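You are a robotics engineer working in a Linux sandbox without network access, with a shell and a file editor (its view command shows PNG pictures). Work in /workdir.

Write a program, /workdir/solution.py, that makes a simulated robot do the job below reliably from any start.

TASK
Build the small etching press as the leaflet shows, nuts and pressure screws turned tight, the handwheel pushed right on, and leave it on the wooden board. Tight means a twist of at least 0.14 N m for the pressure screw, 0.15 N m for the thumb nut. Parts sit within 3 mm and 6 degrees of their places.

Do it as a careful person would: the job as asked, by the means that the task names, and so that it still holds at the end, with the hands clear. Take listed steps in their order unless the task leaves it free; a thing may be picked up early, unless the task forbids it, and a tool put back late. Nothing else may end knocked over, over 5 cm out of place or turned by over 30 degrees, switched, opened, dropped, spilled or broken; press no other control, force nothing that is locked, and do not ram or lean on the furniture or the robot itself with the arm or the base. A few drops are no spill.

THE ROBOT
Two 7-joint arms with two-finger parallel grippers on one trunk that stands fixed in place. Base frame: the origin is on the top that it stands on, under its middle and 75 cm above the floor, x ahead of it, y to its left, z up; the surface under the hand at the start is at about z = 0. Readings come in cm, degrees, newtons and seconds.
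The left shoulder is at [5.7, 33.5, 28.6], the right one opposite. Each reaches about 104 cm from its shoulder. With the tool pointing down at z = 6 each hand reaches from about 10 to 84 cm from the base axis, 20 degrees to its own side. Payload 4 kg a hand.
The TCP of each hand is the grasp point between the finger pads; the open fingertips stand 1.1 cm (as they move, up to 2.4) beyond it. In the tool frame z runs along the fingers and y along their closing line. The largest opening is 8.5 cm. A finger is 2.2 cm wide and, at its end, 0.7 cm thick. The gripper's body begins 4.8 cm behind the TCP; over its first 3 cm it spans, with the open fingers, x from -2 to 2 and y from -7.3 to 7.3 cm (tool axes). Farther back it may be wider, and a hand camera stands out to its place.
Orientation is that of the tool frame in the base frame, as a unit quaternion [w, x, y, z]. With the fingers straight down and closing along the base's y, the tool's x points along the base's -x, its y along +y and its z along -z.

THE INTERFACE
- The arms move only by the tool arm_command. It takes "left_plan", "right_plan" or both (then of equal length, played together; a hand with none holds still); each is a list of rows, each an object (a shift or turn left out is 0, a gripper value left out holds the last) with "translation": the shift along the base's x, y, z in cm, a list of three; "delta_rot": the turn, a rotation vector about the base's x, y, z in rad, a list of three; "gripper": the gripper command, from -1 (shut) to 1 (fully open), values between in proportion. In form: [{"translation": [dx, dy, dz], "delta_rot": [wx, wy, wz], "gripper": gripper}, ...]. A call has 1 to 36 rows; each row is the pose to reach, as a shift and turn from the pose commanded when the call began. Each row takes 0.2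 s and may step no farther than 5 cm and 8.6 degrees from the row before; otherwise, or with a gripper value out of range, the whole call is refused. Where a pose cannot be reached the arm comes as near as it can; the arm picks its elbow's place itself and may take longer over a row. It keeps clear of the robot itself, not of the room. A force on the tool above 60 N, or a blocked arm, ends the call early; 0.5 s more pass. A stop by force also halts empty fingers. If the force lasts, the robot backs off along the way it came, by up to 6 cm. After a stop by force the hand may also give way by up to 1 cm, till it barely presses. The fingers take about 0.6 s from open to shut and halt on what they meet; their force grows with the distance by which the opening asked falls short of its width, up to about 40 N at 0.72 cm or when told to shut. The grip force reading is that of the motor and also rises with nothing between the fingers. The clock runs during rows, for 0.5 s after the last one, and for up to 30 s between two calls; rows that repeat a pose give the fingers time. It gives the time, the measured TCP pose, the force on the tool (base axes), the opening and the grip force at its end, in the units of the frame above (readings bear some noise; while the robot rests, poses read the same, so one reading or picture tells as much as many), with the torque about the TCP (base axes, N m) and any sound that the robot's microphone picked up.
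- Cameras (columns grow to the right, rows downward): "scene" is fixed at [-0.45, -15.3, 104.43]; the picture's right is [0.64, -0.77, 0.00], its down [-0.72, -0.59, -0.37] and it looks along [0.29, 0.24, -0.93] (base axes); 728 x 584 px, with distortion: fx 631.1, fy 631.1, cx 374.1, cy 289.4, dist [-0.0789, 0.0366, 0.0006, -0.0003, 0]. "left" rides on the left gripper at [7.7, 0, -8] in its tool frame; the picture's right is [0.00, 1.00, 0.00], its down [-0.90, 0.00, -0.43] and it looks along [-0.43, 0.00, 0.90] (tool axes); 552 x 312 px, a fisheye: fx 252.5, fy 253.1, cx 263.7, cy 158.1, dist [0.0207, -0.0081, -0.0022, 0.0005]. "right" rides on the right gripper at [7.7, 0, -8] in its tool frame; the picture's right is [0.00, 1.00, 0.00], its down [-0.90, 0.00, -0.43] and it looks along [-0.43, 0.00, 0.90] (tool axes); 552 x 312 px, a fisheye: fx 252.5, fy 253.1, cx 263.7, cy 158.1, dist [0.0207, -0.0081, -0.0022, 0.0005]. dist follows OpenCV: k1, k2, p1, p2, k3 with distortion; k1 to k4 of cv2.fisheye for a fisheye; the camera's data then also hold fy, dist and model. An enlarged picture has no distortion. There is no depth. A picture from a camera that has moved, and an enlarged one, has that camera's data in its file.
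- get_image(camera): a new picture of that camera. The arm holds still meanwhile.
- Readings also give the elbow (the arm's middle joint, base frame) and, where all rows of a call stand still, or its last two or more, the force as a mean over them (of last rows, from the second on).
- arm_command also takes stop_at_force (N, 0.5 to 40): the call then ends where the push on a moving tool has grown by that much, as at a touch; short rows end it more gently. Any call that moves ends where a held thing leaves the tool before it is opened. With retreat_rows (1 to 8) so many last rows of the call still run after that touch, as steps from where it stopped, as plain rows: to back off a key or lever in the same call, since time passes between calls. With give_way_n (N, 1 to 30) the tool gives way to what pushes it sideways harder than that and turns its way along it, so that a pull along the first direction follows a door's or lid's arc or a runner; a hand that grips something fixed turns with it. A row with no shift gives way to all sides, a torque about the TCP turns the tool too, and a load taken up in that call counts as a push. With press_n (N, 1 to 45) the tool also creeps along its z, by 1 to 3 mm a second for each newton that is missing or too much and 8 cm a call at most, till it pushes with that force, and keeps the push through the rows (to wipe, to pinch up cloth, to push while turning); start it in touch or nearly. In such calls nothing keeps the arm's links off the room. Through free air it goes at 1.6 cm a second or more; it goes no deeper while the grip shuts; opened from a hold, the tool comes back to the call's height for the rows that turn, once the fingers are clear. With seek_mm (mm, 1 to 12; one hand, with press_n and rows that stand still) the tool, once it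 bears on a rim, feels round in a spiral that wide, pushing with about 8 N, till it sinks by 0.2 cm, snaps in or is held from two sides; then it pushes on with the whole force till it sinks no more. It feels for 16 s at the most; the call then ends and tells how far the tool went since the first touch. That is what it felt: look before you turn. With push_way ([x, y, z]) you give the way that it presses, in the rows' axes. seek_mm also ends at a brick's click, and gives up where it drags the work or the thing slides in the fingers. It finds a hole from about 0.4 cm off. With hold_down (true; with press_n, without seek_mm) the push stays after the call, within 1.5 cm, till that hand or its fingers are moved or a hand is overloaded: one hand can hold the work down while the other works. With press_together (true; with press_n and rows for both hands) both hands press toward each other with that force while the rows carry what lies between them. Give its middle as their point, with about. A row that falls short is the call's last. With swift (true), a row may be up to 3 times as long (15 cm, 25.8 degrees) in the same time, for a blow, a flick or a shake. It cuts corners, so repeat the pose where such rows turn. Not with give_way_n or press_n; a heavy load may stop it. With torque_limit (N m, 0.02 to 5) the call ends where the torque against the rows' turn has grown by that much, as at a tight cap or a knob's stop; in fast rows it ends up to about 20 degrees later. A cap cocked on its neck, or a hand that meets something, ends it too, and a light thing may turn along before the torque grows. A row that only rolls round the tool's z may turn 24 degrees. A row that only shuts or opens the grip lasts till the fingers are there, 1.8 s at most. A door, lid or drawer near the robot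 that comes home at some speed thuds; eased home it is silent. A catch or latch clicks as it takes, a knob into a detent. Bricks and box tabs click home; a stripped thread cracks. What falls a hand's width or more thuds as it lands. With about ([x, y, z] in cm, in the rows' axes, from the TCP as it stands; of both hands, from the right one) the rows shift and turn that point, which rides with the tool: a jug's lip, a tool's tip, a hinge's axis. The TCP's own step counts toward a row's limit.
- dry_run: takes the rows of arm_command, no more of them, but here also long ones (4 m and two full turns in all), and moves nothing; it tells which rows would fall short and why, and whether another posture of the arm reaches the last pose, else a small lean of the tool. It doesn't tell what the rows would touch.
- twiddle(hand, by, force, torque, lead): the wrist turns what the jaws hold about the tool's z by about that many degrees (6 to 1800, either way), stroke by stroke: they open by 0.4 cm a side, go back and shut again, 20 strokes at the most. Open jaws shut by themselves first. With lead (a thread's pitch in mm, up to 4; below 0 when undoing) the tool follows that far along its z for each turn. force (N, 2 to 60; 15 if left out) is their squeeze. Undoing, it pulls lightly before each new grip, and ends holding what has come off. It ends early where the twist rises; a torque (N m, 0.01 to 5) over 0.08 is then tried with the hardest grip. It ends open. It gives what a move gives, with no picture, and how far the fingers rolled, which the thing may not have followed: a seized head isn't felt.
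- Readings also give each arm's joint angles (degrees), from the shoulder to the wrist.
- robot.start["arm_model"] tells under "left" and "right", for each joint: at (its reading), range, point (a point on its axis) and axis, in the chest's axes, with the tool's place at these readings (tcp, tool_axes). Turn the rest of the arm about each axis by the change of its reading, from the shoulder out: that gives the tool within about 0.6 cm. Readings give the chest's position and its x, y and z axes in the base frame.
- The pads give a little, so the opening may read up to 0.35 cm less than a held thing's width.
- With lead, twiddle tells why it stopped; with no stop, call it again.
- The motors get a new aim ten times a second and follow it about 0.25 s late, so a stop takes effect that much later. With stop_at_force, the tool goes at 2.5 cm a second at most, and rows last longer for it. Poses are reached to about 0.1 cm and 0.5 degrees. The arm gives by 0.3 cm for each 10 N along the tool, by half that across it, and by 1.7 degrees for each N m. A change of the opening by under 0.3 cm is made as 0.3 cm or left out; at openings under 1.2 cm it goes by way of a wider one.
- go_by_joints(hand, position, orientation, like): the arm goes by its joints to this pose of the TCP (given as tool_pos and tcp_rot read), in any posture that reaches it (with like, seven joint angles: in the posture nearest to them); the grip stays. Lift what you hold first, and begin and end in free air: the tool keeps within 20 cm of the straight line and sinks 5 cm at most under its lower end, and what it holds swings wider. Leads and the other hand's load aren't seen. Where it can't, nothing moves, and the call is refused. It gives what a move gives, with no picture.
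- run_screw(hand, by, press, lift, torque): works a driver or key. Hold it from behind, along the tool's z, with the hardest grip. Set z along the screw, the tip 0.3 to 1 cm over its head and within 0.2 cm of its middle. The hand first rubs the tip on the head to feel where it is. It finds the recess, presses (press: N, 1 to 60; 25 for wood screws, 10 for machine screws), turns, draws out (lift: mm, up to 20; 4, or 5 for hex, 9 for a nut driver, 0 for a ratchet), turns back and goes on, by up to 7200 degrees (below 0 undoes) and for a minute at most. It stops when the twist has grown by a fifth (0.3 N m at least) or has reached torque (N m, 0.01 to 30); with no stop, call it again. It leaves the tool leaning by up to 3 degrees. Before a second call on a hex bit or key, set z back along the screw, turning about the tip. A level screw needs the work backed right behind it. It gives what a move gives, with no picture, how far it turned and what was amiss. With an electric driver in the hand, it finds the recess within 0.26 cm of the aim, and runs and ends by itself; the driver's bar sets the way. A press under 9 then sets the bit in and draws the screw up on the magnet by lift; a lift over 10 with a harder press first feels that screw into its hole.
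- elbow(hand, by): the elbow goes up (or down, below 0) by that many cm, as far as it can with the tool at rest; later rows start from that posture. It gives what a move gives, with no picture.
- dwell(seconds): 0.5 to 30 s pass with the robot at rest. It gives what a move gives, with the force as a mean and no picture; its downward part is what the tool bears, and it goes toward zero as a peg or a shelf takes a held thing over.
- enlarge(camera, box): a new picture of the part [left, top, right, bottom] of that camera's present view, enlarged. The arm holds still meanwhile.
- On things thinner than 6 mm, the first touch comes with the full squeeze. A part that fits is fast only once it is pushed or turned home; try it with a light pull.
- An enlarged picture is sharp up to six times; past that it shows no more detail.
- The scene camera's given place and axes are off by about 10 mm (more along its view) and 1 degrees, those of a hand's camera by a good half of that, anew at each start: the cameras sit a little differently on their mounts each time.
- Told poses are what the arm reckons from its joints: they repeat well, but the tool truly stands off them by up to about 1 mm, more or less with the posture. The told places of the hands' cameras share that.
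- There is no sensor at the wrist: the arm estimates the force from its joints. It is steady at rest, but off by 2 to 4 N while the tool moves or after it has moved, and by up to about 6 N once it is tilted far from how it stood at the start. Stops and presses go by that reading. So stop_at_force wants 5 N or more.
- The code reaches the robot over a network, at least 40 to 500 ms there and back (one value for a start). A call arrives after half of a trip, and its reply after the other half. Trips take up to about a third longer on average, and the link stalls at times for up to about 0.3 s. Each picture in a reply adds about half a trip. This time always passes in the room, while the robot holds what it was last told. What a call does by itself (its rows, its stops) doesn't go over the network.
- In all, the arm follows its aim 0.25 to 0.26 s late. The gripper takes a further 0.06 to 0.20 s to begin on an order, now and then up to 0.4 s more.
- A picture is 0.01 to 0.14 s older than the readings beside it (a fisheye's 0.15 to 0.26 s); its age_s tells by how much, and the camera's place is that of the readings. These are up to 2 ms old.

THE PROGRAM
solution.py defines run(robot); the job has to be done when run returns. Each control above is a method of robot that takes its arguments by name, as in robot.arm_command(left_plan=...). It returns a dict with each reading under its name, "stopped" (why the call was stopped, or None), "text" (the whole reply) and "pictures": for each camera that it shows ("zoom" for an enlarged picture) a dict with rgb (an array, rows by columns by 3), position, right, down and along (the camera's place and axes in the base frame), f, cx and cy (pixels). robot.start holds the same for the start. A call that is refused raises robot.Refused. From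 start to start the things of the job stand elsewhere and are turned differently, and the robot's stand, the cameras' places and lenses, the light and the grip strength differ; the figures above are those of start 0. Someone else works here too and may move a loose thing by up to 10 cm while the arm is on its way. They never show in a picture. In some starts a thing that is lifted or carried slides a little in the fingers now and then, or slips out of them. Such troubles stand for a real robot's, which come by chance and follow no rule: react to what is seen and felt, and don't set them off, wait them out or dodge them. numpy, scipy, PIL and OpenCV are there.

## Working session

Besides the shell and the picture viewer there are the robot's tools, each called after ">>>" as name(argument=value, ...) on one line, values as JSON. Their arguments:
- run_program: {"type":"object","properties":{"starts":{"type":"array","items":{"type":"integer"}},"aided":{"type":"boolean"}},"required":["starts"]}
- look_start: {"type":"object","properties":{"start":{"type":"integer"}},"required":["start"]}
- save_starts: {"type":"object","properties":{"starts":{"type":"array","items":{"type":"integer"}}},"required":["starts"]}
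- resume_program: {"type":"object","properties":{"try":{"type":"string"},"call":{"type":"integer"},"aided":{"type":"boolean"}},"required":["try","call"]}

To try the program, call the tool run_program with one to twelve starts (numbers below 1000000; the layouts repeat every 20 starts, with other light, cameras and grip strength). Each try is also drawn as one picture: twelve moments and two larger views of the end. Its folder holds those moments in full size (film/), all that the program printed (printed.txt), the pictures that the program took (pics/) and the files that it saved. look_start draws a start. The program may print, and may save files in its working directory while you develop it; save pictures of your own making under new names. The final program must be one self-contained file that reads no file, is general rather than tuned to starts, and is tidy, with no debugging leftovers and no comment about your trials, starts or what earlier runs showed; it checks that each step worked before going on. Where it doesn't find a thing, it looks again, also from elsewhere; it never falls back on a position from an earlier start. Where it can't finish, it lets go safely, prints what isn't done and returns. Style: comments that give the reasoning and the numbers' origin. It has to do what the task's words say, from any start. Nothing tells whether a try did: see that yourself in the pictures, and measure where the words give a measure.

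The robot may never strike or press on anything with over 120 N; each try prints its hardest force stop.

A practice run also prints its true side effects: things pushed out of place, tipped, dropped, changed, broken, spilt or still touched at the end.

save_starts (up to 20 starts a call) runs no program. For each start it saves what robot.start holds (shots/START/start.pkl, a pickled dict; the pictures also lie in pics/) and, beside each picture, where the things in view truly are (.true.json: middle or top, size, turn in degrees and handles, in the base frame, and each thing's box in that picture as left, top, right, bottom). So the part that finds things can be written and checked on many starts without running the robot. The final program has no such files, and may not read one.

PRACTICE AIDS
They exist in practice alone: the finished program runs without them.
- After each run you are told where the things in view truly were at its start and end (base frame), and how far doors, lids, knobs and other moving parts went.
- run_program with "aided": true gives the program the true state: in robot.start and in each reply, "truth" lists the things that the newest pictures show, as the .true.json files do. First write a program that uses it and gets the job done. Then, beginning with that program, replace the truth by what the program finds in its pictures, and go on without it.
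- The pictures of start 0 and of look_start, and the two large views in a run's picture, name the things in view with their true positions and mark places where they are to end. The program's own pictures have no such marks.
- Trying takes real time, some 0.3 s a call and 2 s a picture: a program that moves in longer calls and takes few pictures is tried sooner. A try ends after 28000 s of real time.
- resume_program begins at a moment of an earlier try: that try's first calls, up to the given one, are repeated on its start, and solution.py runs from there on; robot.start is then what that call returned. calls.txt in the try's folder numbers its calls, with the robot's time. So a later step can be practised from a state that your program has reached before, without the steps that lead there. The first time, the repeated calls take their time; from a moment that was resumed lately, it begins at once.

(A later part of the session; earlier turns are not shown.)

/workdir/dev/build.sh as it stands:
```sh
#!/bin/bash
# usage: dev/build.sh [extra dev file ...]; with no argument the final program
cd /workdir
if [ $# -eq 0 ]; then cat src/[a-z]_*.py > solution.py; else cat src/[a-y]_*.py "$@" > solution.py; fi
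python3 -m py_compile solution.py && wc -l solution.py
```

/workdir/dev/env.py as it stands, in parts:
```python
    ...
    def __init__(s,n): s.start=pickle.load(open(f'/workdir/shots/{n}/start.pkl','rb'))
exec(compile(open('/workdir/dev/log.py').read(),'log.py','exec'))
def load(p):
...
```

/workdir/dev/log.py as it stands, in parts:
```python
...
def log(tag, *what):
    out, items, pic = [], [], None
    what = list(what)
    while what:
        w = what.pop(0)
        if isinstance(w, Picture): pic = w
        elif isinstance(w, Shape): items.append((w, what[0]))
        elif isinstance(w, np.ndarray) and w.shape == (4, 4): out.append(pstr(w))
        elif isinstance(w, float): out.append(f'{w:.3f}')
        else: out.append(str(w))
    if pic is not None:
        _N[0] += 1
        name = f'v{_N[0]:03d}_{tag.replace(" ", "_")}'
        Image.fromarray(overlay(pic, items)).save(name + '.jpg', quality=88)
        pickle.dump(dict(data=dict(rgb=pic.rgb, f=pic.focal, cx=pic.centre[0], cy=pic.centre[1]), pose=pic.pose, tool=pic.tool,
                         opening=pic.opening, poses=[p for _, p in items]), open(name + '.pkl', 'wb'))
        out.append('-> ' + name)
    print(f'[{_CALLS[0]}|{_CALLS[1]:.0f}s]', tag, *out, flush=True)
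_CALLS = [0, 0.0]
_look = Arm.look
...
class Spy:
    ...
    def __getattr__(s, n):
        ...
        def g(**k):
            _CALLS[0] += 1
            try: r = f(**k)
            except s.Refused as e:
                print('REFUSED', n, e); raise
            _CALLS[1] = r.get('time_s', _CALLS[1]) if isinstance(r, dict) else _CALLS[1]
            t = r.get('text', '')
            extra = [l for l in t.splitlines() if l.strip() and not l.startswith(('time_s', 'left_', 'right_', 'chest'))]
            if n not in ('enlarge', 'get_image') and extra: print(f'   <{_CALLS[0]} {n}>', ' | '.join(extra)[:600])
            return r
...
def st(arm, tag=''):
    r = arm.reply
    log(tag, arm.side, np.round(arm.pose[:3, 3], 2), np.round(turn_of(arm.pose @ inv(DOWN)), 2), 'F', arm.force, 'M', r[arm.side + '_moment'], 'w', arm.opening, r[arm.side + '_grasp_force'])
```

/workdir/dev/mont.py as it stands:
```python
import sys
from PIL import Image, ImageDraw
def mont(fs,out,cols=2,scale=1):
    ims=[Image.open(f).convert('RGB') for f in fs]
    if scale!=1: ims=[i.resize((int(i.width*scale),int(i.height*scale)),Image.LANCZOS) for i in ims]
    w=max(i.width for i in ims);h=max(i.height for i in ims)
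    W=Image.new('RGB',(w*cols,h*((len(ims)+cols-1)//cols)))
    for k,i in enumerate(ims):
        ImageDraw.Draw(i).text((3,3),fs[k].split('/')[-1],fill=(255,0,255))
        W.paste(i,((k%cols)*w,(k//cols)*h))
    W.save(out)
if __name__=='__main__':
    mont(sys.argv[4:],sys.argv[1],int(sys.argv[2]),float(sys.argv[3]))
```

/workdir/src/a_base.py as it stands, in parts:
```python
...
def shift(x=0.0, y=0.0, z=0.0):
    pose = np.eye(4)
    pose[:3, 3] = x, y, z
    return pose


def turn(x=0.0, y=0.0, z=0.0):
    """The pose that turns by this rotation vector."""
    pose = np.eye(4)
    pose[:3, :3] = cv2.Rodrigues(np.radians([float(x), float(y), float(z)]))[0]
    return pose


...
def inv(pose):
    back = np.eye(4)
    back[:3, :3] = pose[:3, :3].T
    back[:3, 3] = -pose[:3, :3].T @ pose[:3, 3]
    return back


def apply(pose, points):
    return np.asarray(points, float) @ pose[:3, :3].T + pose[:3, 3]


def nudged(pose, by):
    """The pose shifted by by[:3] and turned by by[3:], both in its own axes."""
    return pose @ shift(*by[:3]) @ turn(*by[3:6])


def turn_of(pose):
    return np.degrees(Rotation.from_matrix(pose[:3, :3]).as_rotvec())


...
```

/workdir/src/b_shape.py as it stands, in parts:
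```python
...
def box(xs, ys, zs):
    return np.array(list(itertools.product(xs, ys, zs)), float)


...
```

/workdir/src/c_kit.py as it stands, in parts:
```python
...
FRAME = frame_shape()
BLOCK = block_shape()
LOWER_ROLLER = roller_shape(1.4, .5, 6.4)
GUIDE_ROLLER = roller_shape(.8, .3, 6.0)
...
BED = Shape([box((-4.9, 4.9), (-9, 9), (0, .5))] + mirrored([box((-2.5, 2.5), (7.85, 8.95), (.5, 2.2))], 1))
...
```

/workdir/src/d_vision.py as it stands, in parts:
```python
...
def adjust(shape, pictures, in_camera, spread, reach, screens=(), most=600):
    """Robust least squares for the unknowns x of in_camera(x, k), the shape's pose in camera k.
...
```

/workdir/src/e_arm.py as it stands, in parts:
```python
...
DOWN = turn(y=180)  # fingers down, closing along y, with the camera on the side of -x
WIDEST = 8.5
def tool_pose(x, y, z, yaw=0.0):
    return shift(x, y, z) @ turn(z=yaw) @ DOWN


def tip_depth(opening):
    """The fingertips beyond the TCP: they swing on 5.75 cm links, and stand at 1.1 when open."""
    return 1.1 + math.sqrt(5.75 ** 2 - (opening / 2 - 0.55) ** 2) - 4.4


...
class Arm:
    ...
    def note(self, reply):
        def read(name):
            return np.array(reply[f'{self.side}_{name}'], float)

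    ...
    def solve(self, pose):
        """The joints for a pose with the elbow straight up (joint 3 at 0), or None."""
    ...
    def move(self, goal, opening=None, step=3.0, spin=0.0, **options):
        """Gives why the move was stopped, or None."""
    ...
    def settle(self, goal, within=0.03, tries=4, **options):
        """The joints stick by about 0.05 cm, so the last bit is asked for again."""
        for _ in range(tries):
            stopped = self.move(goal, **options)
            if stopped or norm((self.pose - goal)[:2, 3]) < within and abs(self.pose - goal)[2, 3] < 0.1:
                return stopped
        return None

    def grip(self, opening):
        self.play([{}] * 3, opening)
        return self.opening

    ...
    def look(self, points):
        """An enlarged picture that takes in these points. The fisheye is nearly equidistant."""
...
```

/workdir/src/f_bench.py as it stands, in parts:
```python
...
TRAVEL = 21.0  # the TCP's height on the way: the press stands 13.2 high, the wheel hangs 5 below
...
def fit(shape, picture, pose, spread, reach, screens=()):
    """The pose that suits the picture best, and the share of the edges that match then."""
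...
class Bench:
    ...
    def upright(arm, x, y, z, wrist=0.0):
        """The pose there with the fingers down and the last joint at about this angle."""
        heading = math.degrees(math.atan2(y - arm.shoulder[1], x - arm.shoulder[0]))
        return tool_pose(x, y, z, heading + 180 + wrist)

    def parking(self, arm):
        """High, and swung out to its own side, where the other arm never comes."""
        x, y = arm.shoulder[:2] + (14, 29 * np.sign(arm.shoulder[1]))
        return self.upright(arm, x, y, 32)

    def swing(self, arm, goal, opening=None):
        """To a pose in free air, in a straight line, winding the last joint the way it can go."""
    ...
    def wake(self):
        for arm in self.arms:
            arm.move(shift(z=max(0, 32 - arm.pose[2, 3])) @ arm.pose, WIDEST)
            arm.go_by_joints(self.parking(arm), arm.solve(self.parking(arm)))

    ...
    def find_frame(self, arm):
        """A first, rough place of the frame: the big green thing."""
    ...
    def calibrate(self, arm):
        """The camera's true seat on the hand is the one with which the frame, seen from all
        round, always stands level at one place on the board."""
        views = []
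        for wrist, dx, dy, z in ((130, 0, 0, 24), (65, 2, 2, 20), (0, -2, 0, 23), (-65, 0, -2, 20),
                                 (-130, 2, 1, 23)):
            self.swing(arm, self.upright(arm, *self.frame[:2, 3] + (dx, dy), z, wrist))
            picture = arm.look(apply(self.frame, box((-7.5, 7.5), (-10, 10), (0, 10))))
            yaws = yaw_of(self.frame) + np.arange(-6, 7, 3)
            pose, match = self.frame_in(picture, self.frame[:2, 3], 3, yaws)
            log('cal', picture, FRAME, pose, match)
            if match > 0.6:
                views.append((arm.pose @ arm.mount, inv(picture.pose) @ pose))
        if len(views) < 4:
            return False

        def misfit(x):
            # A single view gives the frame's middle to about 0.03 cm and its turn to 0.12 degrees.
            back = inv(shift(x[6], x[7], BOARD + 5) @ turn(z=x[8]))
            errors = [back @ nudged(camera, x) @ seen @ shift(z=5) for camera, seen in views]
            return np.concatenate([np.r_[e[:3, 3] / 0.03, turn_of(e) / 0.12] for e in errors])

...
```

View /tmp/a.png

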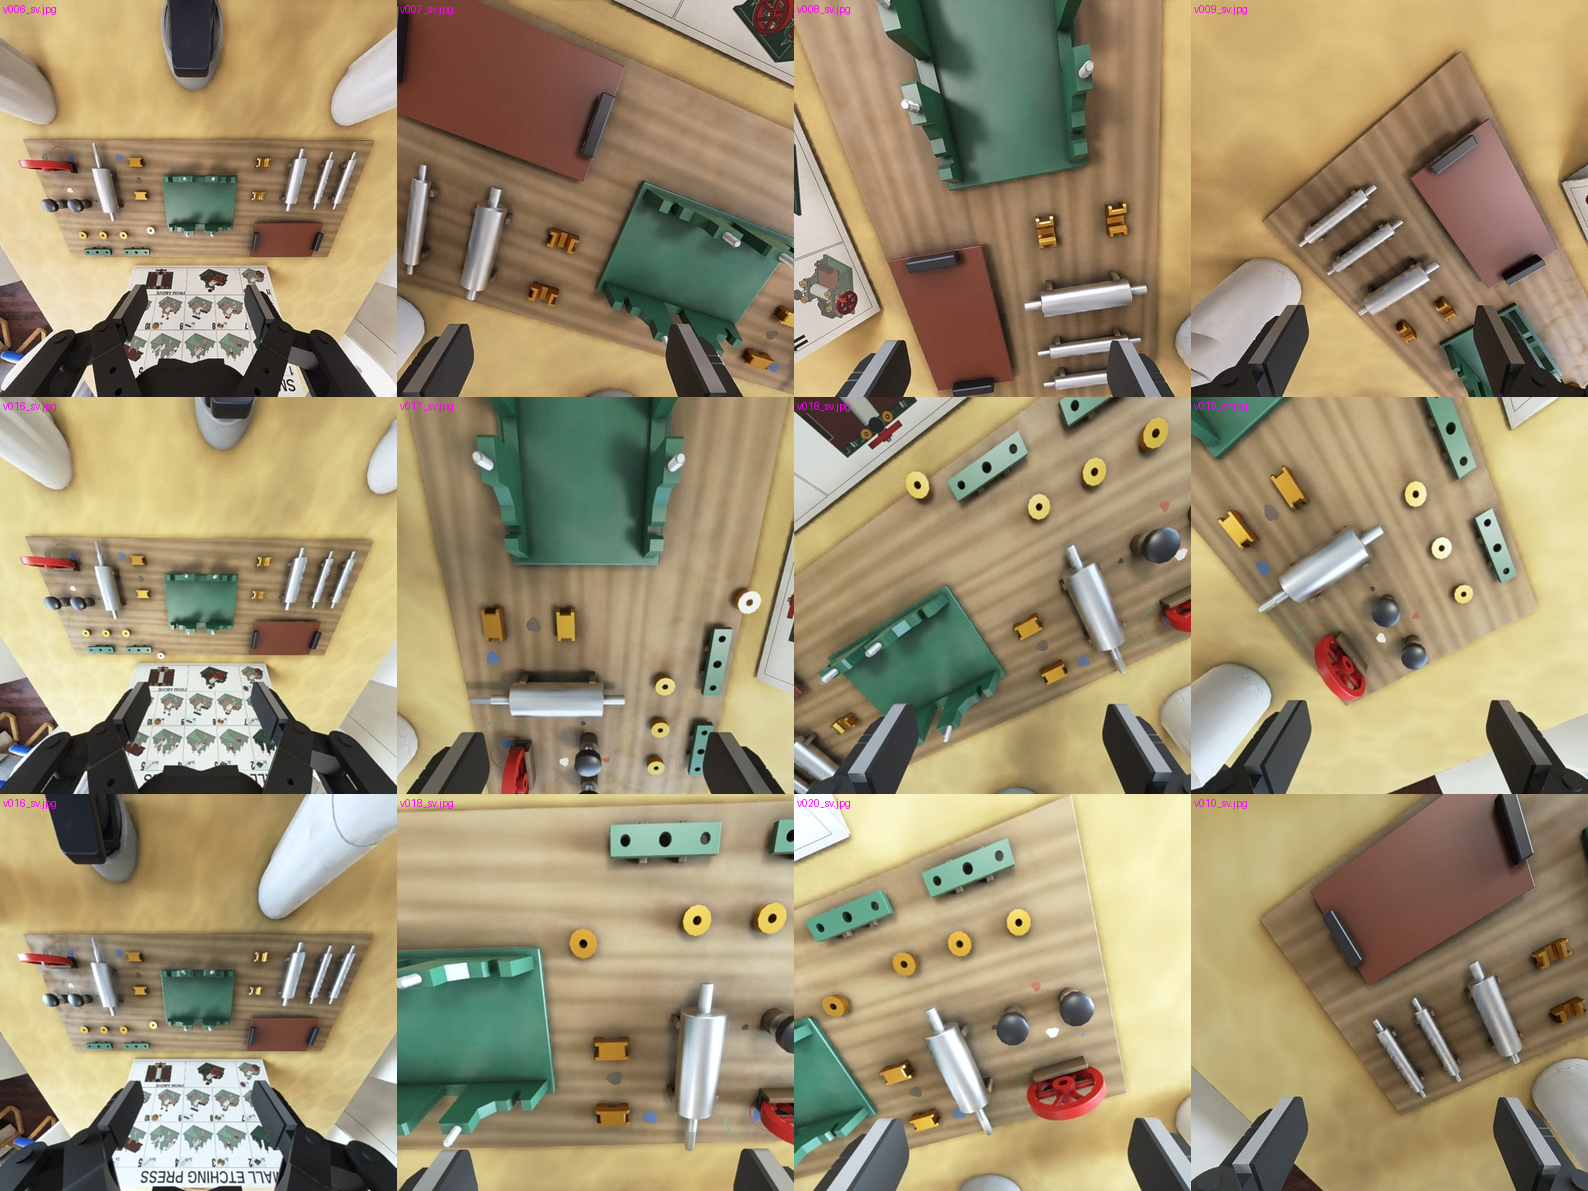

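```bash
cd /workdir && python3 - <<'EOF'
s=open('src/f_bench.py').read()
s=s.replace('''        for wrist, dx, dy, z in ((130, 0, 0, 24), (65, 2, 2, 20), (0, -2, 0, 23), (-65, 0, -2, 20),
                                 (-130, 2, 1, 23)):
            self.swing(arm, self.upright(arm, *self.frame[:2, 3] + (dx, dy), z, wrist))
''','''        for wrist, aside in itertools.product((120, 0, -120), (-7, 7)):
            # Views from off the middle tell a turned camera from a turned frame.
            self.swing(arm, self.upright(arm, *self.frame[:2, 3], 22, wrist) @ shift(-2, aside))
''').replace("if len(views) < 4:","if len(views) < 5:")
open('src/f_bench.py','w').write(s)
s=open('dev/log.py').read()
s=s.replace("    print(f'[{_CALLS[0]}|{_CALLS[1]:.0f}s]', tag, *out, flush=True)","    note(f'[{_CALLS[0]}|{_CALLS[1]:.0f}s]', tag, *out)")
s=s.replace("print('REFUSED'","note('REFUSED'").replace("and extra: print(","and extra: note(")
s=s.replace("('time_s', 'left_', 'right_', 'chest')","('time_s', 'left_', 'right_', 'chest', 'left joints allow', 'right joints allow')")
s=s.replace("_CALLS = [0, 0.0]","""def note(*a):
    with open('log.txt', 'a') as f: print(*a, file=f)
_CALLS = [0, 0.0]""")
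open('dev/log.py','w').write(s)
EOF
cat > dev/x_lib.py <<'EOF'
def grasp(tip, width, yaw, x=0., y=0.):
    return tool_pose(x, y, tip + tip_depth(width), yaw)
def around(shape, pose, more=0.6):
    lo, hi = shape.corners.min(0) - more, shape.corners.max(0) + more
    return apply(pose, box(*zip(lo, hi)))
def truth(b, tag, names=None):
    r = b.robot.get_image(camera='scene')
    for t in r.get('truth', {}).get('things', []) if isinstance(r.get('truth'), dict) else r.get('truth', []):
        if 'centre' in t and (names is None or any(n in t['name'] for n in names)): note('   T', tag, t['name'], t['centre'], t['yaw'], t['tilt'])
def pick(b, arm, shape, pose, g, width, open_by=1.6, spread=(.5,.5,.05,.2,.2,3), squeeze=0):
    op = min(WIDEST, width + open_by)
    arm.move(shift(z=max(0, TRAVEL - arm.pose[2,3])) @ arm.pose)
    top = pose @ g; top[2,3] = TRAVEL
    b.swing(arm, top, WIDEST)
    arm.move(shift(z=7) @ pose @ g)
    p = arm.look(around(shape, pose, 1.2))
    pose, m = fit(shape, p, pose, spread, .4); log('pick', p, shape, pose, m)
    arm.move(shift(z=3) @ pose @ g, op)
    arm.settle(shift(z=1.5) @ pose @ g, .05)
    s = arm.move(pose @ g, step=1, stop_at_force=10); st(arm, f'down {s}')
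    arm.grip(squeeze); st(arm, 'gripped')
    held = inv(arm.pose) @ pose
    arm.move(shift(z=3) @ arm.pose, step=1); st(arm, 'lifted')
    log('weight', b.robot.dwell(seconds=.5)[arm.side + '_force'])
    arm.move(shift(z=TRAVEL - arm.pose[2,3]) @ arm.pose)
    return held
def sight(b, arm, shape, held, seat, built, half=3., spread=(.2,.05,.2,.5,2,.5), tag='aim'):
    p = arm.look(np.vstack([around(shape, arm.pose @ held, .4), apply(b.frame @ seat, box((-half,half),(-half,half),(0,0)))]))
    sc = [(s, b.frame @ q) for s, q in built]
    to = inv(p.pose)
    c = apply(held, shape.corners.mean(0)); piv = shift(*c)
    x, m, sd = adjust(shape, [p], lambda x, k: to @ p.tool @ nudged(piv, x) @ inv(piv) @ held, spread, 20, [(p.fingers, p.tool)])
    held = nudged(piv, x) @ inv(piv) @ held
    pv = shift(*seat[:3,3])
    y, m2, sd2 = adjust(FRAME, [p], lambda x, k: to @ nudged(b.frame @ pv, x) @ inv(pv), [.3,.3,.03,.1,.1,.5], 16, [(p.fingers, p.tool), (shape, p.tool @ held)] + sc)
    fr = nudged(b.frame @ pv, y) @ inv(pv)
    log(tag, p, shape, p.tool @ held, FRAME, fr, 'hand', x, m, sd, '\n      frame', y, m2, sd2)
    return held, fr
def put(b, arm, shape, held, seat, above, width, built, stop_short=0., force=8, open_by=1.2, **kw):
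    goal = b.frame @ seat @ inv(held)
    top = goal.copy(); top[2,3] = TRAVEL
    b.swing(arm, top)
    arm.move(shift(z=above) @ goal)
    held, fr = sight(b, arm, shape, held, shift(z=above-1) @ seat, built, **kw)
    goal = fr @ seat @ inv(held)
    arm.settle(shift(z=above - .5) @ goal, .025, 6); log('off', (arm.pose - goal)[:3,3], turn_of(arm.pose @ inv(goal)))
    s = arm.move(shift(z=stop_short) @ goal, step=.3, stop_at_force=force); st(arm, f'in {s}'); log('off', (arm.pose - goal)[:3,3])
    arm.grip(min(WIDEST, width + open_by))
    arm.move(shift(z=above + 2) @ arm.pose, step=1.5)
    arm.grip(WIDEST)
    p = arm.look(around(shape, b.frame @ seat, 2))
    q, m = fit(shape, p, fr @ seat, (.1,.1,.3,1,1,1), .3, [(FRAME, fr)] + [(s_, fr @ q_) for s_, q_ in built]); log('seated', p, shape, q, m, inv(fr) @ q)
    built.append((shape, seat))
def begin(robot):
    b = Bench(Spy(robot))
    if robot.start['time_s'] < 1:
        b.wake(); b.find_frame(b.arms[0])
        for a in b.arms: b.calibrate(a); b.swing(a, b.parking(a))
        note('STATE', [a.mount.tolist() for a in b.arms], b.frame.tolist())
    return b
EOF
cat > dev/x_1.py <<'EOF'
def run(robot):
    b = begin(robot); L, R = b.arms; built = []
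    for x, sx in ((22.8, -5.5), (29.8, 5.5)):
        h = pick(b, L, BLOCK, shift(x, 25.6, 1.7), grasp(-.55, 1.65, 90), 1.65)
        put(b, L, BLOCK, h, shift(sx, 0, 2.2), 7.4, 1.65, built)
    h = pick(b, L, LOWER_ROLLER, shift(26.8, 33.1, 3), grasp(-.9, 2.8, 180), 2.8, spread=(.5,.5,.05,.01,.2,3))
    put(b, L, LOWER_ROLLER, h, shift(0, 0, 2.6), 7, 2.8, built, half=6)
    for y, sy in ((40.1, -6.2), (45.1, 6.2)):
        h = pick(b, L, GUIDE_ROLLER, shift(26.8, y, 2.4), grasp(-.7, 1.6, 180), 1.6, spread=(.5,.5,.05,.01,.2,3))
        put(b, L, GUIDE_ROLLER, h, shift(0, sy, 3.2), 3, 1.6, built, half=6)
    truth(b, 'a')
    h = pick(b, L, BED, shift(41.3, 34.6, 2.1), grasp(.6, 1.1, 180, y=-8.4), 1.1)
    p = L.look(around(BED, L.pose @ h)); q, m = fit(BED, p, L.pose @ h, (.3,.3,.3,5,2,2), 1); log('bed', p, BED, q, m)
EOF
dev/build.sh dev/log.py dev/x_lib.py dev/x_1.py
```

```text
790 solution.py
```

>>> run_program(starts=[0], aided=true)

```text
start 0: the program ran to its end; ended at 311 s after 187 calls; force stops 0; side effects: minipress bed is still touched; picture: runs/006_start0/film.png
truly, at the start (base frame, cm): small press frame middle [31.8, 11.1, 5.8], turned -90.0 degrees; wooden board top [32.8, 11.1, 0.0], turned -90.0 degrees; bearing block middle [22.8, 25.6, 1.7], turned -90.0 degrees; bearing block middle [22.8, -3.4, 1.7], turned 90.0 degrees; guide roller middle [26.8, 40.1, 2.4], turned -90.0 degrees; bearing block middle [29.8, 25.6, 1.7], turned -90.0 degrees; bearing block middle [29.8, -3.4, 1.7], turned 90.0 degrees; guide roller middle [26.8, 45.1, 2.4], turned -90.0 degrees; lower roller middle [26.8, 33.1, 3.0], turned -90.0 degrees; upper roller middle [27.6, -10.9, 3.4], turned -90.0 degrees; press bed middle [41.3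, 34.6, 3.2], turned -90.0 degrees; handwheel middle [23.8, -20.9, 4.9], turned -90.0 degrees; press bridge middle [45.0, -7.3, 2.0], turned -90.0 degrees; press bridge middle [45.0, -18.5, 2.0], turned -90.0 degrees; pressure screw middle [31.8, -17.9, 3.3], turned -90.0 degrees; thumb nut middle [37.9, -2.5, 1.6], turned 1.0 degrees
truly, at the end (base frame, cm): small press frame middle [31.8, 11.1, 5.8], turned -90.0 degrees; wooden board top [32.8, 11.1, 0.0], turned -90.0 degrees; bearing block middle [22.8, 25.6, 1.7], turned -90.0 degrees; bearing block middle [22.8, -3.4, 1.7], turned 90.0 degrees; guide roller middle [26.8, 40.1, 2.4], turned -90.0 degrees; bearing block middle [37.3, 11.1, 3.1], turned -90.0 degrees; bearing block middle [29.8, -3.4, 1.7], turned 90.0 degrees; guide roller middle [31.8, 17.3, 4.1], turned -90.0 degrees; lower roller middle [26.8, 33.1, 3.0], turned -90.0 degrees; upper roller middle [27.6, -10.9, 3.4], turned -90.0 degrees; press bed middle [41.2, 34.7, 19.1], turned -90.0 degrees; handwheel middle [23.8, -20.9, 4.9], turned -90.0 degrees; press bridge middle [45.0, -7.3, 2.0], turned -90.0 degrees; press bridge middle [45.0, -18.5, 2.0], turned -90.0 degrees; pressure screw middle [31.8, -17.9, 3.3], turned -90.0 degrees; thumb nut middle [37.9, -2.5, 1.6], turned 1.0 degrees
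```

```bash
cd /workdir && grep -v -E "\] cal |STATE|   T " runs/006_start0/log.txt | cut -c1-230
```

```text
[22|54s] calib left [ 0.265  0.084  1.077  0.29   0.405 -0.645 31.816 11.087  0.036] 0.981
[39|91s] calib right [ 0.356 -0.621 -0.9    0.002 -0.404  0.184 31.815 11.088 -0.366] 0.845
   <45 arm_command> left hand out of reach, approached as far as the arm can: row 4 (row 4: joint 4 at its end (1 is at the shoulder); short by 2.3 cm and 0.0 degrees)
[46|112s] pick [22.805 25.601  1.753] [ 0.08 -0.    0.04] 0.900 -> v013_pick
   <47 arm_command> left hand out of reach, approached as far as the arm can: row 1 (row 1: joint 4 at its end (1 is at the shoulder); short by 1.8 cm and 0.0 degrees)
   <48 arm_command> left hand out of reach, approached as far as the arm can: row 1 (row 1: joint 4 at its end (1 is at the shoulder); short by 2.3 cm and 0.0 degrees)
   <49 arm_command> left hand out of reach, approached as far as the arm can: row 1 (row 1: joint 4 at its end (1 is at the shoulder); short by 2.3 cm and 0.0 degrees)
   <50 arm_command> left hand out of reach, approached as far as the arm can: row 1 (row 1: joint 4 at its end (1 is at the shoulder); short by 2.3 cm and 0.0 degrees)
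   <51 arm_command> left hand out of reach, approached as far as the arm can: row 1 (row 1: joint 4 at its end (1 is at the shoulder); short by 2.2 cm and 0.0 degrees)
   <52 arm_command> left hand out of reach, approached as far as the arm can: row 1 (row 1: joint 4 at its end (1 is at the shoulder); short by 0.8 cm and 0.0 degrees)
[52|118s] down None left [22.96 25.53 11.97] [-0.    0.51 89.84] F [ 1.8  0.2 -0.6] M [-0.11, 0.34, -0.04] w 3.290 0.100
[53|119s] gripped left [23.   25.48 11.96] [-0.    0.13 89.84] F [ 0.7 -0.8 -0.5] M [0.02, 0.2, -0.08] w 0.000 31.900
[54|120s] lifted left [23.  25.5 15. ] [-0.13  0.13 89.84] F [ 1.4 -0.8 -0.4] M [0.12, 0.31, -0.06] w 0.000 31.700
[55|122s] weight [1.4, -0.9, -0.4]
[60|130s] aim [26.41  11.254 10.271] [0.64 0.12 1.22] [31.787 11.093  0.909] [ 0.01  0.02 -0.04] hand [-0.158 -0.067  0.171 -0.205 -0.639 -1.667] 0.283 [0.051 0.005 0.113 0.227 1.231 0.114] 
      frame [-0.025 -0.028  0.011  0.008  0.021  0.33 ] 0.884 [0.003 0.011 0.026 0.09  0.068 0.064] -> v014_aim
[61|131s] off [-0.006  0.007  6.907] [0.31  0.421 0.283]
[62|136s] in None left [26.37 10.98 13.49] [-1.01  0.76 87.89] F [ 2.1 -0.8  1.5] M [0.13, 0.35, 0.09] w 0.000 32.200
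[62|136s] off [-0.006  0.037 -0.003]
[66|142s] seated [26.152 10.921  2.74 ] [ 0.02  0.97 -0.06] 0.443 [-5.636 -0.175  1.829] [ 0.01  0.94 -0.02] -> v015_seated
[70|146s] pick [29.707 25.65   1.705] [0.1  0.02 0.06] 0.935 -> v016_pick
[76|152s] down None left [29.72 25.63  3.56] [ 0.13 -0.13 90.32] F [ 0.6 -1.5  0.6] M [0.19, 0.33, 0.1] w 3.290 0.100
[77|154s] gripped left [29.72 25.63  3.56] [ 0.13 -0.13 90.32] F [ 0.6 -1.7  0.7] M [0.21, 0.32, 0.1] w 1.630 39.500
[78|156s] lifted left [29.76 25.65  6.61] [ 0.13 -0.13 90.32] F [-0.6 -1.  -2.3] M [0.02, 0.05, -0.11] w 1.630 39.400
[79|157s] weight [-0.7, -1.1, -2.3]
[83|162s] aim [37.28  11.105 10.505] [-0.04 -0.07  0.24] [31.75  11.123  0.929] [0.02 0.03 0.03] hand [ 0.067  0.03  -0.02   0.008 -0.097 -0.508] 0.747 [0.014 0.004 0.016 0.18  0.17  0.122] 
      frame [-0.06   0.07   0.026  0.021  0.032  0.398] 0.847 [0.004 0.015 0.021 0.095 0.081 0.08 ] -> v017_aim
[84|163s] off [-0.005  0.013  6.838] [-0.066 -0.102  0.21 ]
   <85 arm_command> stopped in row 5 (left hand): the force on the tool changed by as much as was asked; the commanded pose now lies on the row's line, as far along as the tool got
[85|164s] in stopped in row 5 (left hand): the force on the tool changed by as much as was asked; the commanded pose now lies on the row's line, as far along as the tool got left [37.36 11.14 11.32] [-0.13  0.   89.84] F [ 1.1 -0.
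[85|164s] off [ 0.065 -0.037  6.358]
[89|169s] seated [37.281 11.115  3.14 ] [0.23 0.26 0.13] 0.923 [ 5.529 -0.01   2.214] [0.21 0.23 0.09] -> v018_seated
[94|177s] pick [26.807 33.157  3.041] [-0.   -0.02  0.05] 0.841 -> v019_pick
   <95 arm_command> left hand out of reach, approached as far as the arm can: row 2 (row 2: joint 4 at its end (1 is at the shoulder); short by 1.6 cm and 0.0 degrees)
   <96 arm_command> left hand out of reach, approached as far as the arm can: row 1 (row 1: joint 4 at its end (1 is at the shoulder); short by 1.3 cm and 0.0 degrees)
   <97 arm_command> left hand out of reach, approached as far as the arm can: row 1 (row 1: joint 4 at its end (1 is at the shoulder); short by 2.6 cm and 0.0 degrees)
   <98 arm_command> left hand out of reach, approached as far as the arm can: row 1 (row 1: joint 4 at its end (1 is at the shoulder); short by 1.8 cm and 1.0 degrees)
   <99 arm_command> left hand out of reach, approached as far as the arm can: row 1 (row 1: joint 4 at its end (1 is at the shoulder); short by 1.5 cm and 0.0 degrees)
   <100 arm_command> left hand out of reach, approached as far as the arm can: row 1 (row 1: joint 4 at its end (1 is at the shoulder); short by 0.6 cm and 0.0 degrees)
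[100|185s] down None left [27.18 33.13  6.98] [  -0.72   -0.18 -179.77] F [ 0.8  0.9 -0.8] M [-0.23, 0.19, 0.11] w 4.350 0.100
[101|186s] gripped left [27.24 33.17  6.99] [  -0.72   -0.18 -179.77] F [ 1.6  0.4 -0.7] M [-0.16, 0.31, 0.08] w 0.000 28.600
[102|188s] lifted left [27.21 33.12 10.03] [  -0.72   -0.18 -179.65] F [ 0.7 -0.1 -0.6] M [-0.12, 0.06, -0.08] w 0.000 28.400
[103|189s] weight [0.7, -0.2, -0.6]
[108|198s] aim [32.24  11.082 10.542] [ 0.11 -1.99 -0.91] [31.82  11.043  0.907] [-0.01  0.01 -0.06] hand [ 0.439  0.035 -0.105  0.006  2.084  0.396] 0.124 [0.015 0.034 0.145 0.5   1.016 0.337] 
      frame [ 0.007 -0.042  0.007 -0.013  0.007  0.311] 0.866 [0.005 0.006 0.012 0.064 0.056 0.037] -> v020_aim
[114|204s] off [0.016 0.009 6.497] [ 0.136 -0.045  0.056]
[115|209s] in None left [31.94 11.12  7.4 ] [  -3.95    0.   -179.38] F [ 1.1 -1.3  1. ] M [0.07, 0.33, 0.03] w 0.000 28.500
[115|209s] off [-0.014  0.029  0.047]
[119|215s] seated [31.905 11.069  3.428] [-0.01  1.73  0.45] 0.211 [0.084 0.025 2.521] [-0.    1.72  0.5 ] -> v021_seated
[124|222s] pick [26.836 40.127  2.417] [-0.    0.03 -0.01] 0.725 -> v022_pick
   <130 arm_command> left hand out of reach, approached as far as the arm can: row 2 (row 2: joint 4 at its end (1 is at the shoulder); short by 0.9 cm and 0.0 degrees)
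[130|233s] down None left [27.01 40.21  5.09] [  0.54  -0.54 179.88] F [-1.   0.6 -0.2] M [-0.16, -0.14, -0.1] w 3.150 0.100
[131|235s] gripped left [27.08 40.22  5.52] [  0.54  -0.36 180.  ] F [-2.8 -1.2 14.7] M [0.08, 0.0, -0.14] w 0.000 31.800
[132|236s] lifted left [26.98 40.22  8.02] [  -0.72    0.36 -179.88] F [1.1 0.4 0.1] M [-0.25, 0.23, 0.0] w 0.000 31.900
[133|237s] weight [1.2, 0.4, 0.1]
[138|247s] aim [32.092  4.865  7.05 ] [-0.11  0.92 -0.57] [31.8   11.069  0.901] [ 0.01 -0.02  0.02] hand [ 0.341  0.015  0.026 -0.001 -1.007  0.105] 0.126 [0.021 0.033 0.167 0.5   1.308 0.349] 
      frame [ 0.025 -0.02  -0.001  0.015 -0.02   0.385] 0.885 [0.007 0.01  0.019 0.09  0.068 0.085] -> v023_aim
[140|249s] off [0.014 0.015 2.533] [-0.243 -0.204 -0.246]
[141|252s] in None left [31.66  5.03  7.18] [   1.08    0.54 -179.77] F [ 0.7  0.5 -0.5] M [-0.15, 0.21, -0.05] w 0.000 32.100
[141|252s] off [ 0.014  0.055 -0.047]
[145|257s] seated [31.83   4.877  4.371] [0.02 0.39 0.04] 0.175 [ 0.03  -6.191  3.472] [0.   0.41 0.02] -> v024_seated
[150|265s] pick [26.817 45.102  2.403] [-0.    0.03  0.04] 0.789 -> v025_pick
[153|269s] down None left [26.82 45.07  4.11] [ -0.18  -0.18 180.  ] F [ 0.7 -2.  -0.2] M [0.14, 0.13, -0.04] w 3.150 0.000
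[154|271s] gripped left [26.81 45.09  4.22] [ -0.18  -0.18 180.  ] F [ 0.9 -1.6 -0.2] M [0.13, 0.26, -0.07] w 1.560 40.000
[155|272s] lifted left [26.86 45.13  7.12] [ -0.18  -0.18 180.  ] F [ 0.3  0.3 -1.8] M [-0.07, 0.08, -0.07] w 1.560 39.800
[156|273s] weight [0.6, 0.0, -2.2]
[161|281s] aim [31.821 17.278  7.069] [ 0.11  0.01 -0.45] [31.798 11.06   0.922] [0.01 0.01 0.11] hand [-0.002  0.037 -0.016 -0.007  0.142  0.035] 0.830 [0.014 0.004 0.028 0.498 0.257 0.064] 
      frame [-0.067 -0.029  0.022  0.005  0.014  0.477] 0.868 [0.008 0.014 0.017 0.085 0.062 0.118] -> v026_aim
[167|287s] off [-0.026  0.006  2.517] [ 0.103 -0.123  0.012]
[168|290s] in None left [31.81 17.28  5.91] [   0.18    0.36 -179.88] F [1.5 0.8 2.6] M [-0.21, 0.3, 0.08] w 1.560 40.400
[168|290s] off [ 0.024 -0.004 -0.013]
[172|294s] seated [31.785 17.26   4.043] [-0.03  0.47  0.1 ] 0.829 [-0.002  6.201  3.121] [-0.04  0.46 -0.01] -> v027_seated
[177|299s] pick [41.217 34.668  2.041] [-0.17  0.17  0.07] 0.817 -> v028_pick
[182|305s] down None left [41.18 26.3   5.1 ] [  -0.54    0.   -179.54] F [ 0.1 -0.3  1.6] M [0.06, 0.24, 0.01] w 2.720 0.000
[183|306s] gripped left [41.17 26.3   5.12] [  -0.72   -0.18 -179.54] F [ 0.7 -1.5  1.6] M [0.15, 0.27, -0.06] w 1.200 39.700
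[184|308s] lifted left [41.22 26.29  8.11] [  -0.54   -0.54 -179.54] F [ 2.2  0.5 -1.3] M [-0.27, 0.5, -0.13] w 1.200 39.900
[185|309s] weight [2.2, 0.5, -1.3]
[187|311s] bed [41.183 34.708 17.873] [0.09 1.37 0.12] 0.657 -> v029_bed
```

View /workdir/runs/006_start0/film.png

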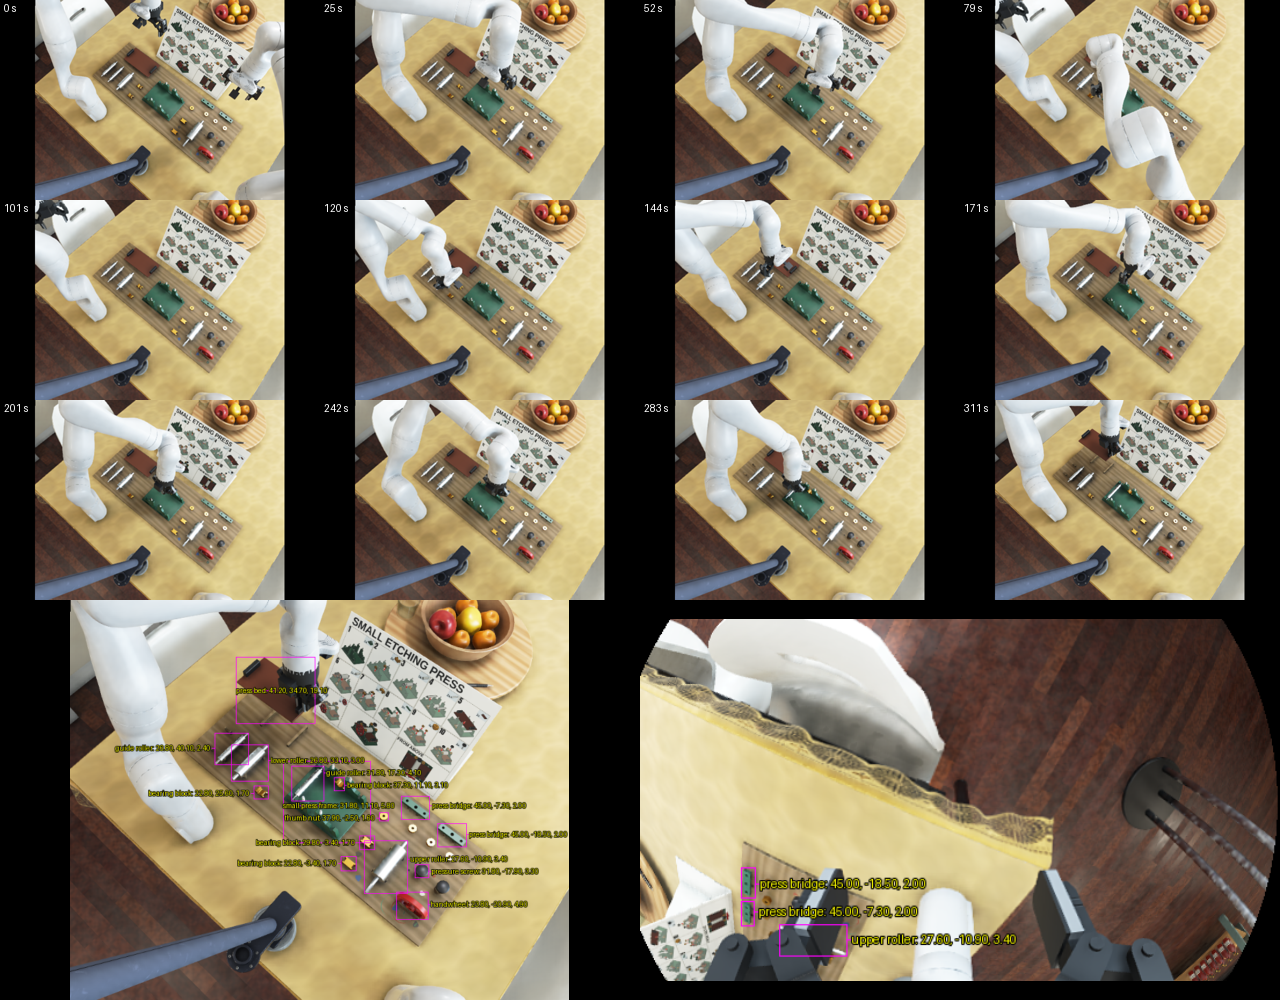

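```bash
cd /workdir && cat > dev/x_2.py <<'EOF'
def run(robot):
    b = Bench(Spy(robot)); b.wake(); L,R=b.arms; b.find_frame(R); b.calibrate(R)
    for side in (180, 90):
      for dy in (-30,-10,10,30):
        c = apply(b.frame,(1,dy,0))
        g = shift(c[0],c[1],30) @ turn(z=side) @ DOWN @ shift(3,0,0)
        if R.solve(g) is None:
            g = shift(0,-9,0) @ g
        if R.solve(g) is None: log('skip',dy); continue
        b.swing(R,g)
        p = R.look(apply(b.frame, box((-15,17),(dy-16,dy+16),(0,1)))); log('sv',p,FRAME,b.frame)
    for x in (20,18,17,16,15,14):
        g = tool_pose(x,31,21,-90); b.swing(R,tool_pose(24,31,21,-90))
        t = b.robot.dry_run(right_plan=[dict(translation=[x-24,0,0]),dict(translation=[x-24,0,-17])])
EOF
dev/build.sh dev/log.py dev/x_2.py
```

```text
731 solution.py
```

>>> run_program(starts=[1,3,11,9])

```text
start 1: the program ran to its end; ended at 112 s after 56 calls; force stops 0; side effects: none; picture: runs/007_start1/film.png
truly, at the start (base frame, cm): small press frame middle [26.8, 1.1, 5.8], turned -90.0 degrees; wooden board top [27.8, 1.1, 0.0], turned -90.0 degrees; bearing block middle [17.8, 15.6, 1.7], turned -90.0 degrees; bearing block middle [17.8, -13.4, 1.7], turned 90.0 degrees; guide roller middle [21.8, 30.1, 2.4], turned -90.0 degrees; bearing block middle [24.8, 15.6, 1.7], turned -90.0 degrees; bearing block middle [24.8, -13.4, 1.7], turned 90.0 degrees; guide roller middle [21.8, 35.1, 2.4], turned -90.0 degrees; lower roller middle [21.8, 23.1, 3.0], turned -90.0 degrees; upper roller middle [22.6, -20.9, 3.4], turned -90.0 degrees; press bed middle [36.3, 24.6, 3.2], turned -90.0 degrees; handwheel middle [18.8, -30.9, 4.9], turned -90.0 degrees; press bridge middle [40.0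, -17.3, 2.0], turned -90.0 degrees; press bridge middle [40.0, -28.5, 2.0], turned -90.0 degrees; pressure screw middle [26.8, -27.9, 3.3], turned -90.0 degrees; thumb nut middle [33.6, -12.3, 1.6], turned 33.0 degrees
truly, at the end (base frame, cm): small press frame middle [26.8, 1.1, 5.8], turned -90.0 degrees; wooden board top [27.8, 1.1, 0.0], turned -90.0 degrees; bearing block middle [17.8, 15.6, 1.7], turned -90.0 degrees; bearing block middle [17.8, -13.4, 1.7], turned 90.0 degrees; guide roller middle [21.8, 30.1, 2.4], turned -90.0 degrees; bearing block middle [24.8, 15.6, 1.7], turned -90.0 degrees; bearing block middle [24.8, -13.4, 1.7], turned 90.0 degrees; guide roller middle [21.8, 35.1, 2.4], turned -90.0 degrees; lower roller middle [21.8, 23.1, 3.0], turned -90.0 degrees; upper roller middle [22.6, -20.9, 3.4], turned -90.0 degrees; press bed middle [36.3, 24.6, 3.2], turned -90.0 degrees; handwheel middle [18.8, -30.9, 4.9], turned -90.0 degrees; press bridge middle [40.0, -17.3, 2.0], turned -90.0 degrees; press bridge middle [40.0, -28.5, 2.0], turned -90.0 degrees; pressure screw middle [26.8, -27.9, 3.3], turned -90.0 degrees; thumb nut middle [33.6, -12.3, 1.6], turned 33.0 degrees

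start 3: the program ran to its end; ended at 88 s after 53 calls; force stops 0; side effects: none; picture: runs/007_start3/film.png
truly, at the start (base frame, cm): small press frame middle [31.8, 1.1, 5.8], turned -90.0 degrees; wooden board top [32.8, 1.1, 0.0], turned -90.0 degrees; bearing block middle [22.8, 15.6, 1.7], turned -90.0 degrees; bearing block middle [22.8, -13.4, 1.7], turned 90.0 degrees; guide roller middle [26.8, 30.1, 2.4], turned -90.0 degrees; bearing block middle [34.3, -13.6, 1.7], turned 180.0 degrees; bearing block middle [29.8, -13.4, 1.7], turned 90.0 degrees; guide roller middle [26.8, 35.1, 2.4], turned -90.0 degrees; lower roller middle [26.8, 23.1, 3.0], turned -90.0 degrees; upper roller middle [27.6, -20.9, 3.4], turned -90.0 degrees; press bed middle [41.3, 24.6, 3.2], turned -90.0 degrees; handwheel middle [23.8, -30.9, 4.9], turned -90.0 degrees; press bridge middle [45.0, -17.3, 2.0], turned -90.0 degrees; press bridge middle [45.0, -28.5, 2.0], turned -90.0 degrees; pressure screw middle [31.8, -27.9, 3.3], turned -90.0 degrees; thumb nut middle [40.0, -14.4, 1.6], turned -90.0 degrees
truly, at the end (base frame, cm): small press frame middle [31.8, 1.1, 5.8], turned -90.0 degrees; wooden board top [32.8, 1.1, 0.0], turned -90.0 degrees; bearing block middle [22.8, 15.6, 1.7], turned -90.0 degrees; bearing block middle [22.8, -13.4, 1.7], turned 90.0 degrees; guide roller middle [26.8, 30.1, 2.4], turned -90.0 degrees; bearing block middle [34.3, -13.6, 1.7], turned 180.0 degrees; bearing block middle [29.8, -13.4, 1.7], turned 90.0 degrees; guide roller middle [26.8, 35.1, 2.4], turned -90.0 degrees; lower roller middle [26.8, 23.1, 3.0], turned -90.0 degrees; upper roller middle [27.6, -20.9, 3.4], turned -90.0 degrees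; press bed middle [41.3, 24.6, 3.2], turned -90.0 degrees; handwheel middle [23.8, -30.9, 4.9], turned -90.0 degrees; press bridge middle [45.0, -17.3, 2.0], turned -90.0 degrees; press bridge middle [45.0, -28.5, 2.0], turned -90.0 degrees; pressure screw middle [31.8, -27.9, 3.3], turned -90.0 degrees; thumb nut middle [40.0, -14.4, 1.6], turned -90.0 degrees

start 11: the program ran to its end; ended at 102 s after 50 calls; force stops 0; side effects: none; picture: runs/007_start11/film.png
truly, at the start (base frame, cm): small press frame middle [31.8, 6.1, 5.8], turned -90.0 degrees; wooden board top [32.8, 6.1, 0.0], turned -90.0 degrees; bearing block middle [22.8, 20.6, 1.7], turned -90.0 degrees; bearing block middle [22.8, -8.4, 1.7], turned 90.0 degrees; guide roller middle [26.8, 35.1, 2.4], turned -90.0 degrees; bearing block middle [44.9, -3.9, 1.7], turned -91.0 degrees; bearing block middle [29.8, -8.4, 1.7], turned 90.0 degrees; guide roller middle [26.8, 40.1, 2.4], turned -90.0 degrees; lower roller middle [26.8, 28.1, 3.0], turned -90.0 degrees; upper roller middle [27.6, -15.9, 3.4], turned -90.0 degrees; press bed middle [41.3, 29.6, 3.2], turned -90.0 degrees; handwheel middle [23.8, -25.9, 4.9], turned -90.0 degrees; press bridge middle [45.0, -12.3, 2.0], turned -90.0 degrees; press bridge middle [45.0, -23.5, 2.0], turned -90.0 degrees; pressure screw middle [31.8, -22.9, 3.3], turned -90.0 degrees; thumb nut middle [40.0, -9.4, 1.6], turned -90.0 degrees
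truly, at the end (base frame, cm): small press frame middle [31.8, 6.1, 5.8], turned -90.0 degrees; wooden board top [32.8, 6.1, 0.0], turned -90.0 degrees; bearing block middle [22.8, 20.6, 1.7], turned -90.0 degrees; bearing block middle [22.8, -8.4, 1.7], turned 90.0 degrees; guide roller middle [26.8, 35.1, 2.4], turned -90.0 degrees; bearing block middle [44.9, -3.9, 1.7], turned -91.0 degrees; bearing block middle [29.8, -8.4, 1.7], turned 90.0 degrees; guide roller middle [26.8, 40.1, 2.4], turned -90.0 degrees; lower roller middle [26.8, 28.1, 3.0], turned -90.0 degrees; upper roller middle [27.6, -15.9, 3.4], turned -90.0 degrees; press bed middle [41.3, 29.6, 3.2], turned -90.0 degrees; handwheel middle [23.8, -25.9, 4.9], turned -90.0 degrees; press bridge middle [45.0, -12.3, 2.0], turned -90.0 degrees; press bridge middle [45.0, -23.5, 2.0], turned -90.0 degrees; pressure screw middle [31.8, -22.9, 3.3], turned -90.0 degrees; thumb nut middle [40.0, -9.4, 1.6], turned -90.0 degrees

start 9: the program ran to its end; ended at 75 s after 47 calls; force stops 0; side effects: none; picture: runs/007_start9/film.png
truly, at the start (base frame, cm): small press frame middle [26.8, 16.1, 5.8], turned -90.0 degrees; wooden board top [27.8, 16.1, 0.0], turned -90.0 degrees; bearing block middle [17.8, 30.6, 1.7], turned -90.0 degrees; bearing block middle [17.8, 1.6, 1.7], turned 90.0 degrees; guide roller middle [21.8, 45.1, 2.4], turned -90.0 degrees; bearing block middle [24.8, 30.6, 1.7], turned -90.0 degrees; bearing block middle [24.8, 1.6, 1.7], turned 90.0 degrees; guide roller middle [21.8, 50.1, 2.4], turned -90.0 degrees; lower roller middle [21.8, 38.1, 3.0], turned -90.0 degrees; upper roller middle [22.6, -5.9, 3.4], turned -90.0 degrees; press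 bed middle [36.3, 39.6, 3.2], turned -90.0 degrees; handwheel middle [18.8, -15.9, 4.9], turned -90.0 degrees; press bridge middle [40.0, -2.3, 2.0], turned -90.0 degrees; press bridge middle [40.0, -13.5, 2.0], turned -90.0 degrees; pressure screw middle [26.8, -12.9, 3.3], turned -90.0 degrees; thumb nut middle [33.6, 3.6, 1.6], turned 143.0 degrees
truly, at the end (base frame, cm): small press frame middle [26.8, 16.1, 5.8], turned -90.0 degrees; wooden board top [27.8, 16.1, 0.0], turned -90.0 degrees; bearing block middle [17.8, 30.6, 1.7], turned -90.0 degrees; bearing block middle [17.8, 1.6, 1.7], turned 90.0 degrees; guide roller middle [21.8, 45.1, 2.4], turned -90.0 degrees; bearing block middle [24.8, 30.6, 1.7], turned -90.0 degrees; bearing block middle [24.8, 1.6, 1.7], turned 90.0 degrees; guide roller middle [21.8, 50.1, 2.4], turned -90.0 degrees; lower roller middle [21.8, 38.1, 3.0], turned -90.0 degrees; upper roller middle [22.6, -5.9, 3.4], turned -90.0 degrees; press bed middle [36.3, 39.6, 3.2], turned -90.0 degrees; handwheel middle [18.8, -15.9, 4.9], turned -90.0 degrees; press bridge middle [40.0, -2.3, 2.0], turned -90.0 degrees; press bridge middle [40.0, -13.5, 2.0], turned -90.0 degrees; pressure screw middle [26.8, -12.9, 3.3], turned -90.0 degrees; thumb nut middle [33.6, 3.6, 1.6], turned 143.0 degrees
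```

```bash
cd /workdir && grep -h -E "calib|skip" runs/007_start*/log.txt | cut -c1-150; grep -h "dry_run" runs/007_start9/log.txt | cut -c1-330; python3 dev/mont.py /tmp/a.png 4 0.66 $(ls runs/007_start3/v*_sv.jpg | head -8)
```

```text
[22|55s] calib right [ 0.435 -0.748 -1.004 -0.165  0.293  0.205 26.791  1.098 -0.065] 0.592
[22|58s] calib right [-0.456 -0.104 -0.043 -0.105 -0.082  0.391 31.86   6.129  0.009] 0.662
[28|68s] skip 30
[22|50s] calib right [-0.112  0.448  2.106 -0.398  0.418 -0.555 31.788  1.036 -0.045] 0.741
[22|48s] calib right [ 0.079 -0.051  1.015 -0.343  0.008  0.014 26.794 16.104 -0.006] 0.939
[28|55s] skip 30
[34|62s] skip 30
   <37 dry_run> every row is in reach
   <39 dry_run> right hand would fall short: row 1, 2 (row 1: the arm would meet the other arm; short by 1.5 cm and 0.0 degrees; no clear posture reaches the last pose from here; it does with the tool turned by [0.0, 15.0, 0.0] degrees about the base axes)
   <41 dry_run> right hand would fall short: row 1, 2 (row 1: the arm would meet the other arm; short by 2.5 cm and 0.0 degrees; no clear posture reaches the last pose from here; it does with the tool turned by [21.0, 21.0, 0.0] degrees about the base axes)
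   <43 dry_run> right hand would fall short: row 1, 2 (row 1: the arm would meet the other arm; short by 3.5 cm and 0.0 degrees; no clear posture reaches the last pose from here)
   <45 dry_run> right hand would fall short: row 1, 2 (row 1: the arm would meet the other arm; short by 4.5 cm and 0.0 degrees; no clear posture reaches the last pose from here)
   <47 dry_run> right hand would fall short: row 1, 2 (row 1: the arm would meet the other arm; short by 5.5 cm and 0.0 degrees; no clear posture reaches the last pose from here)
```

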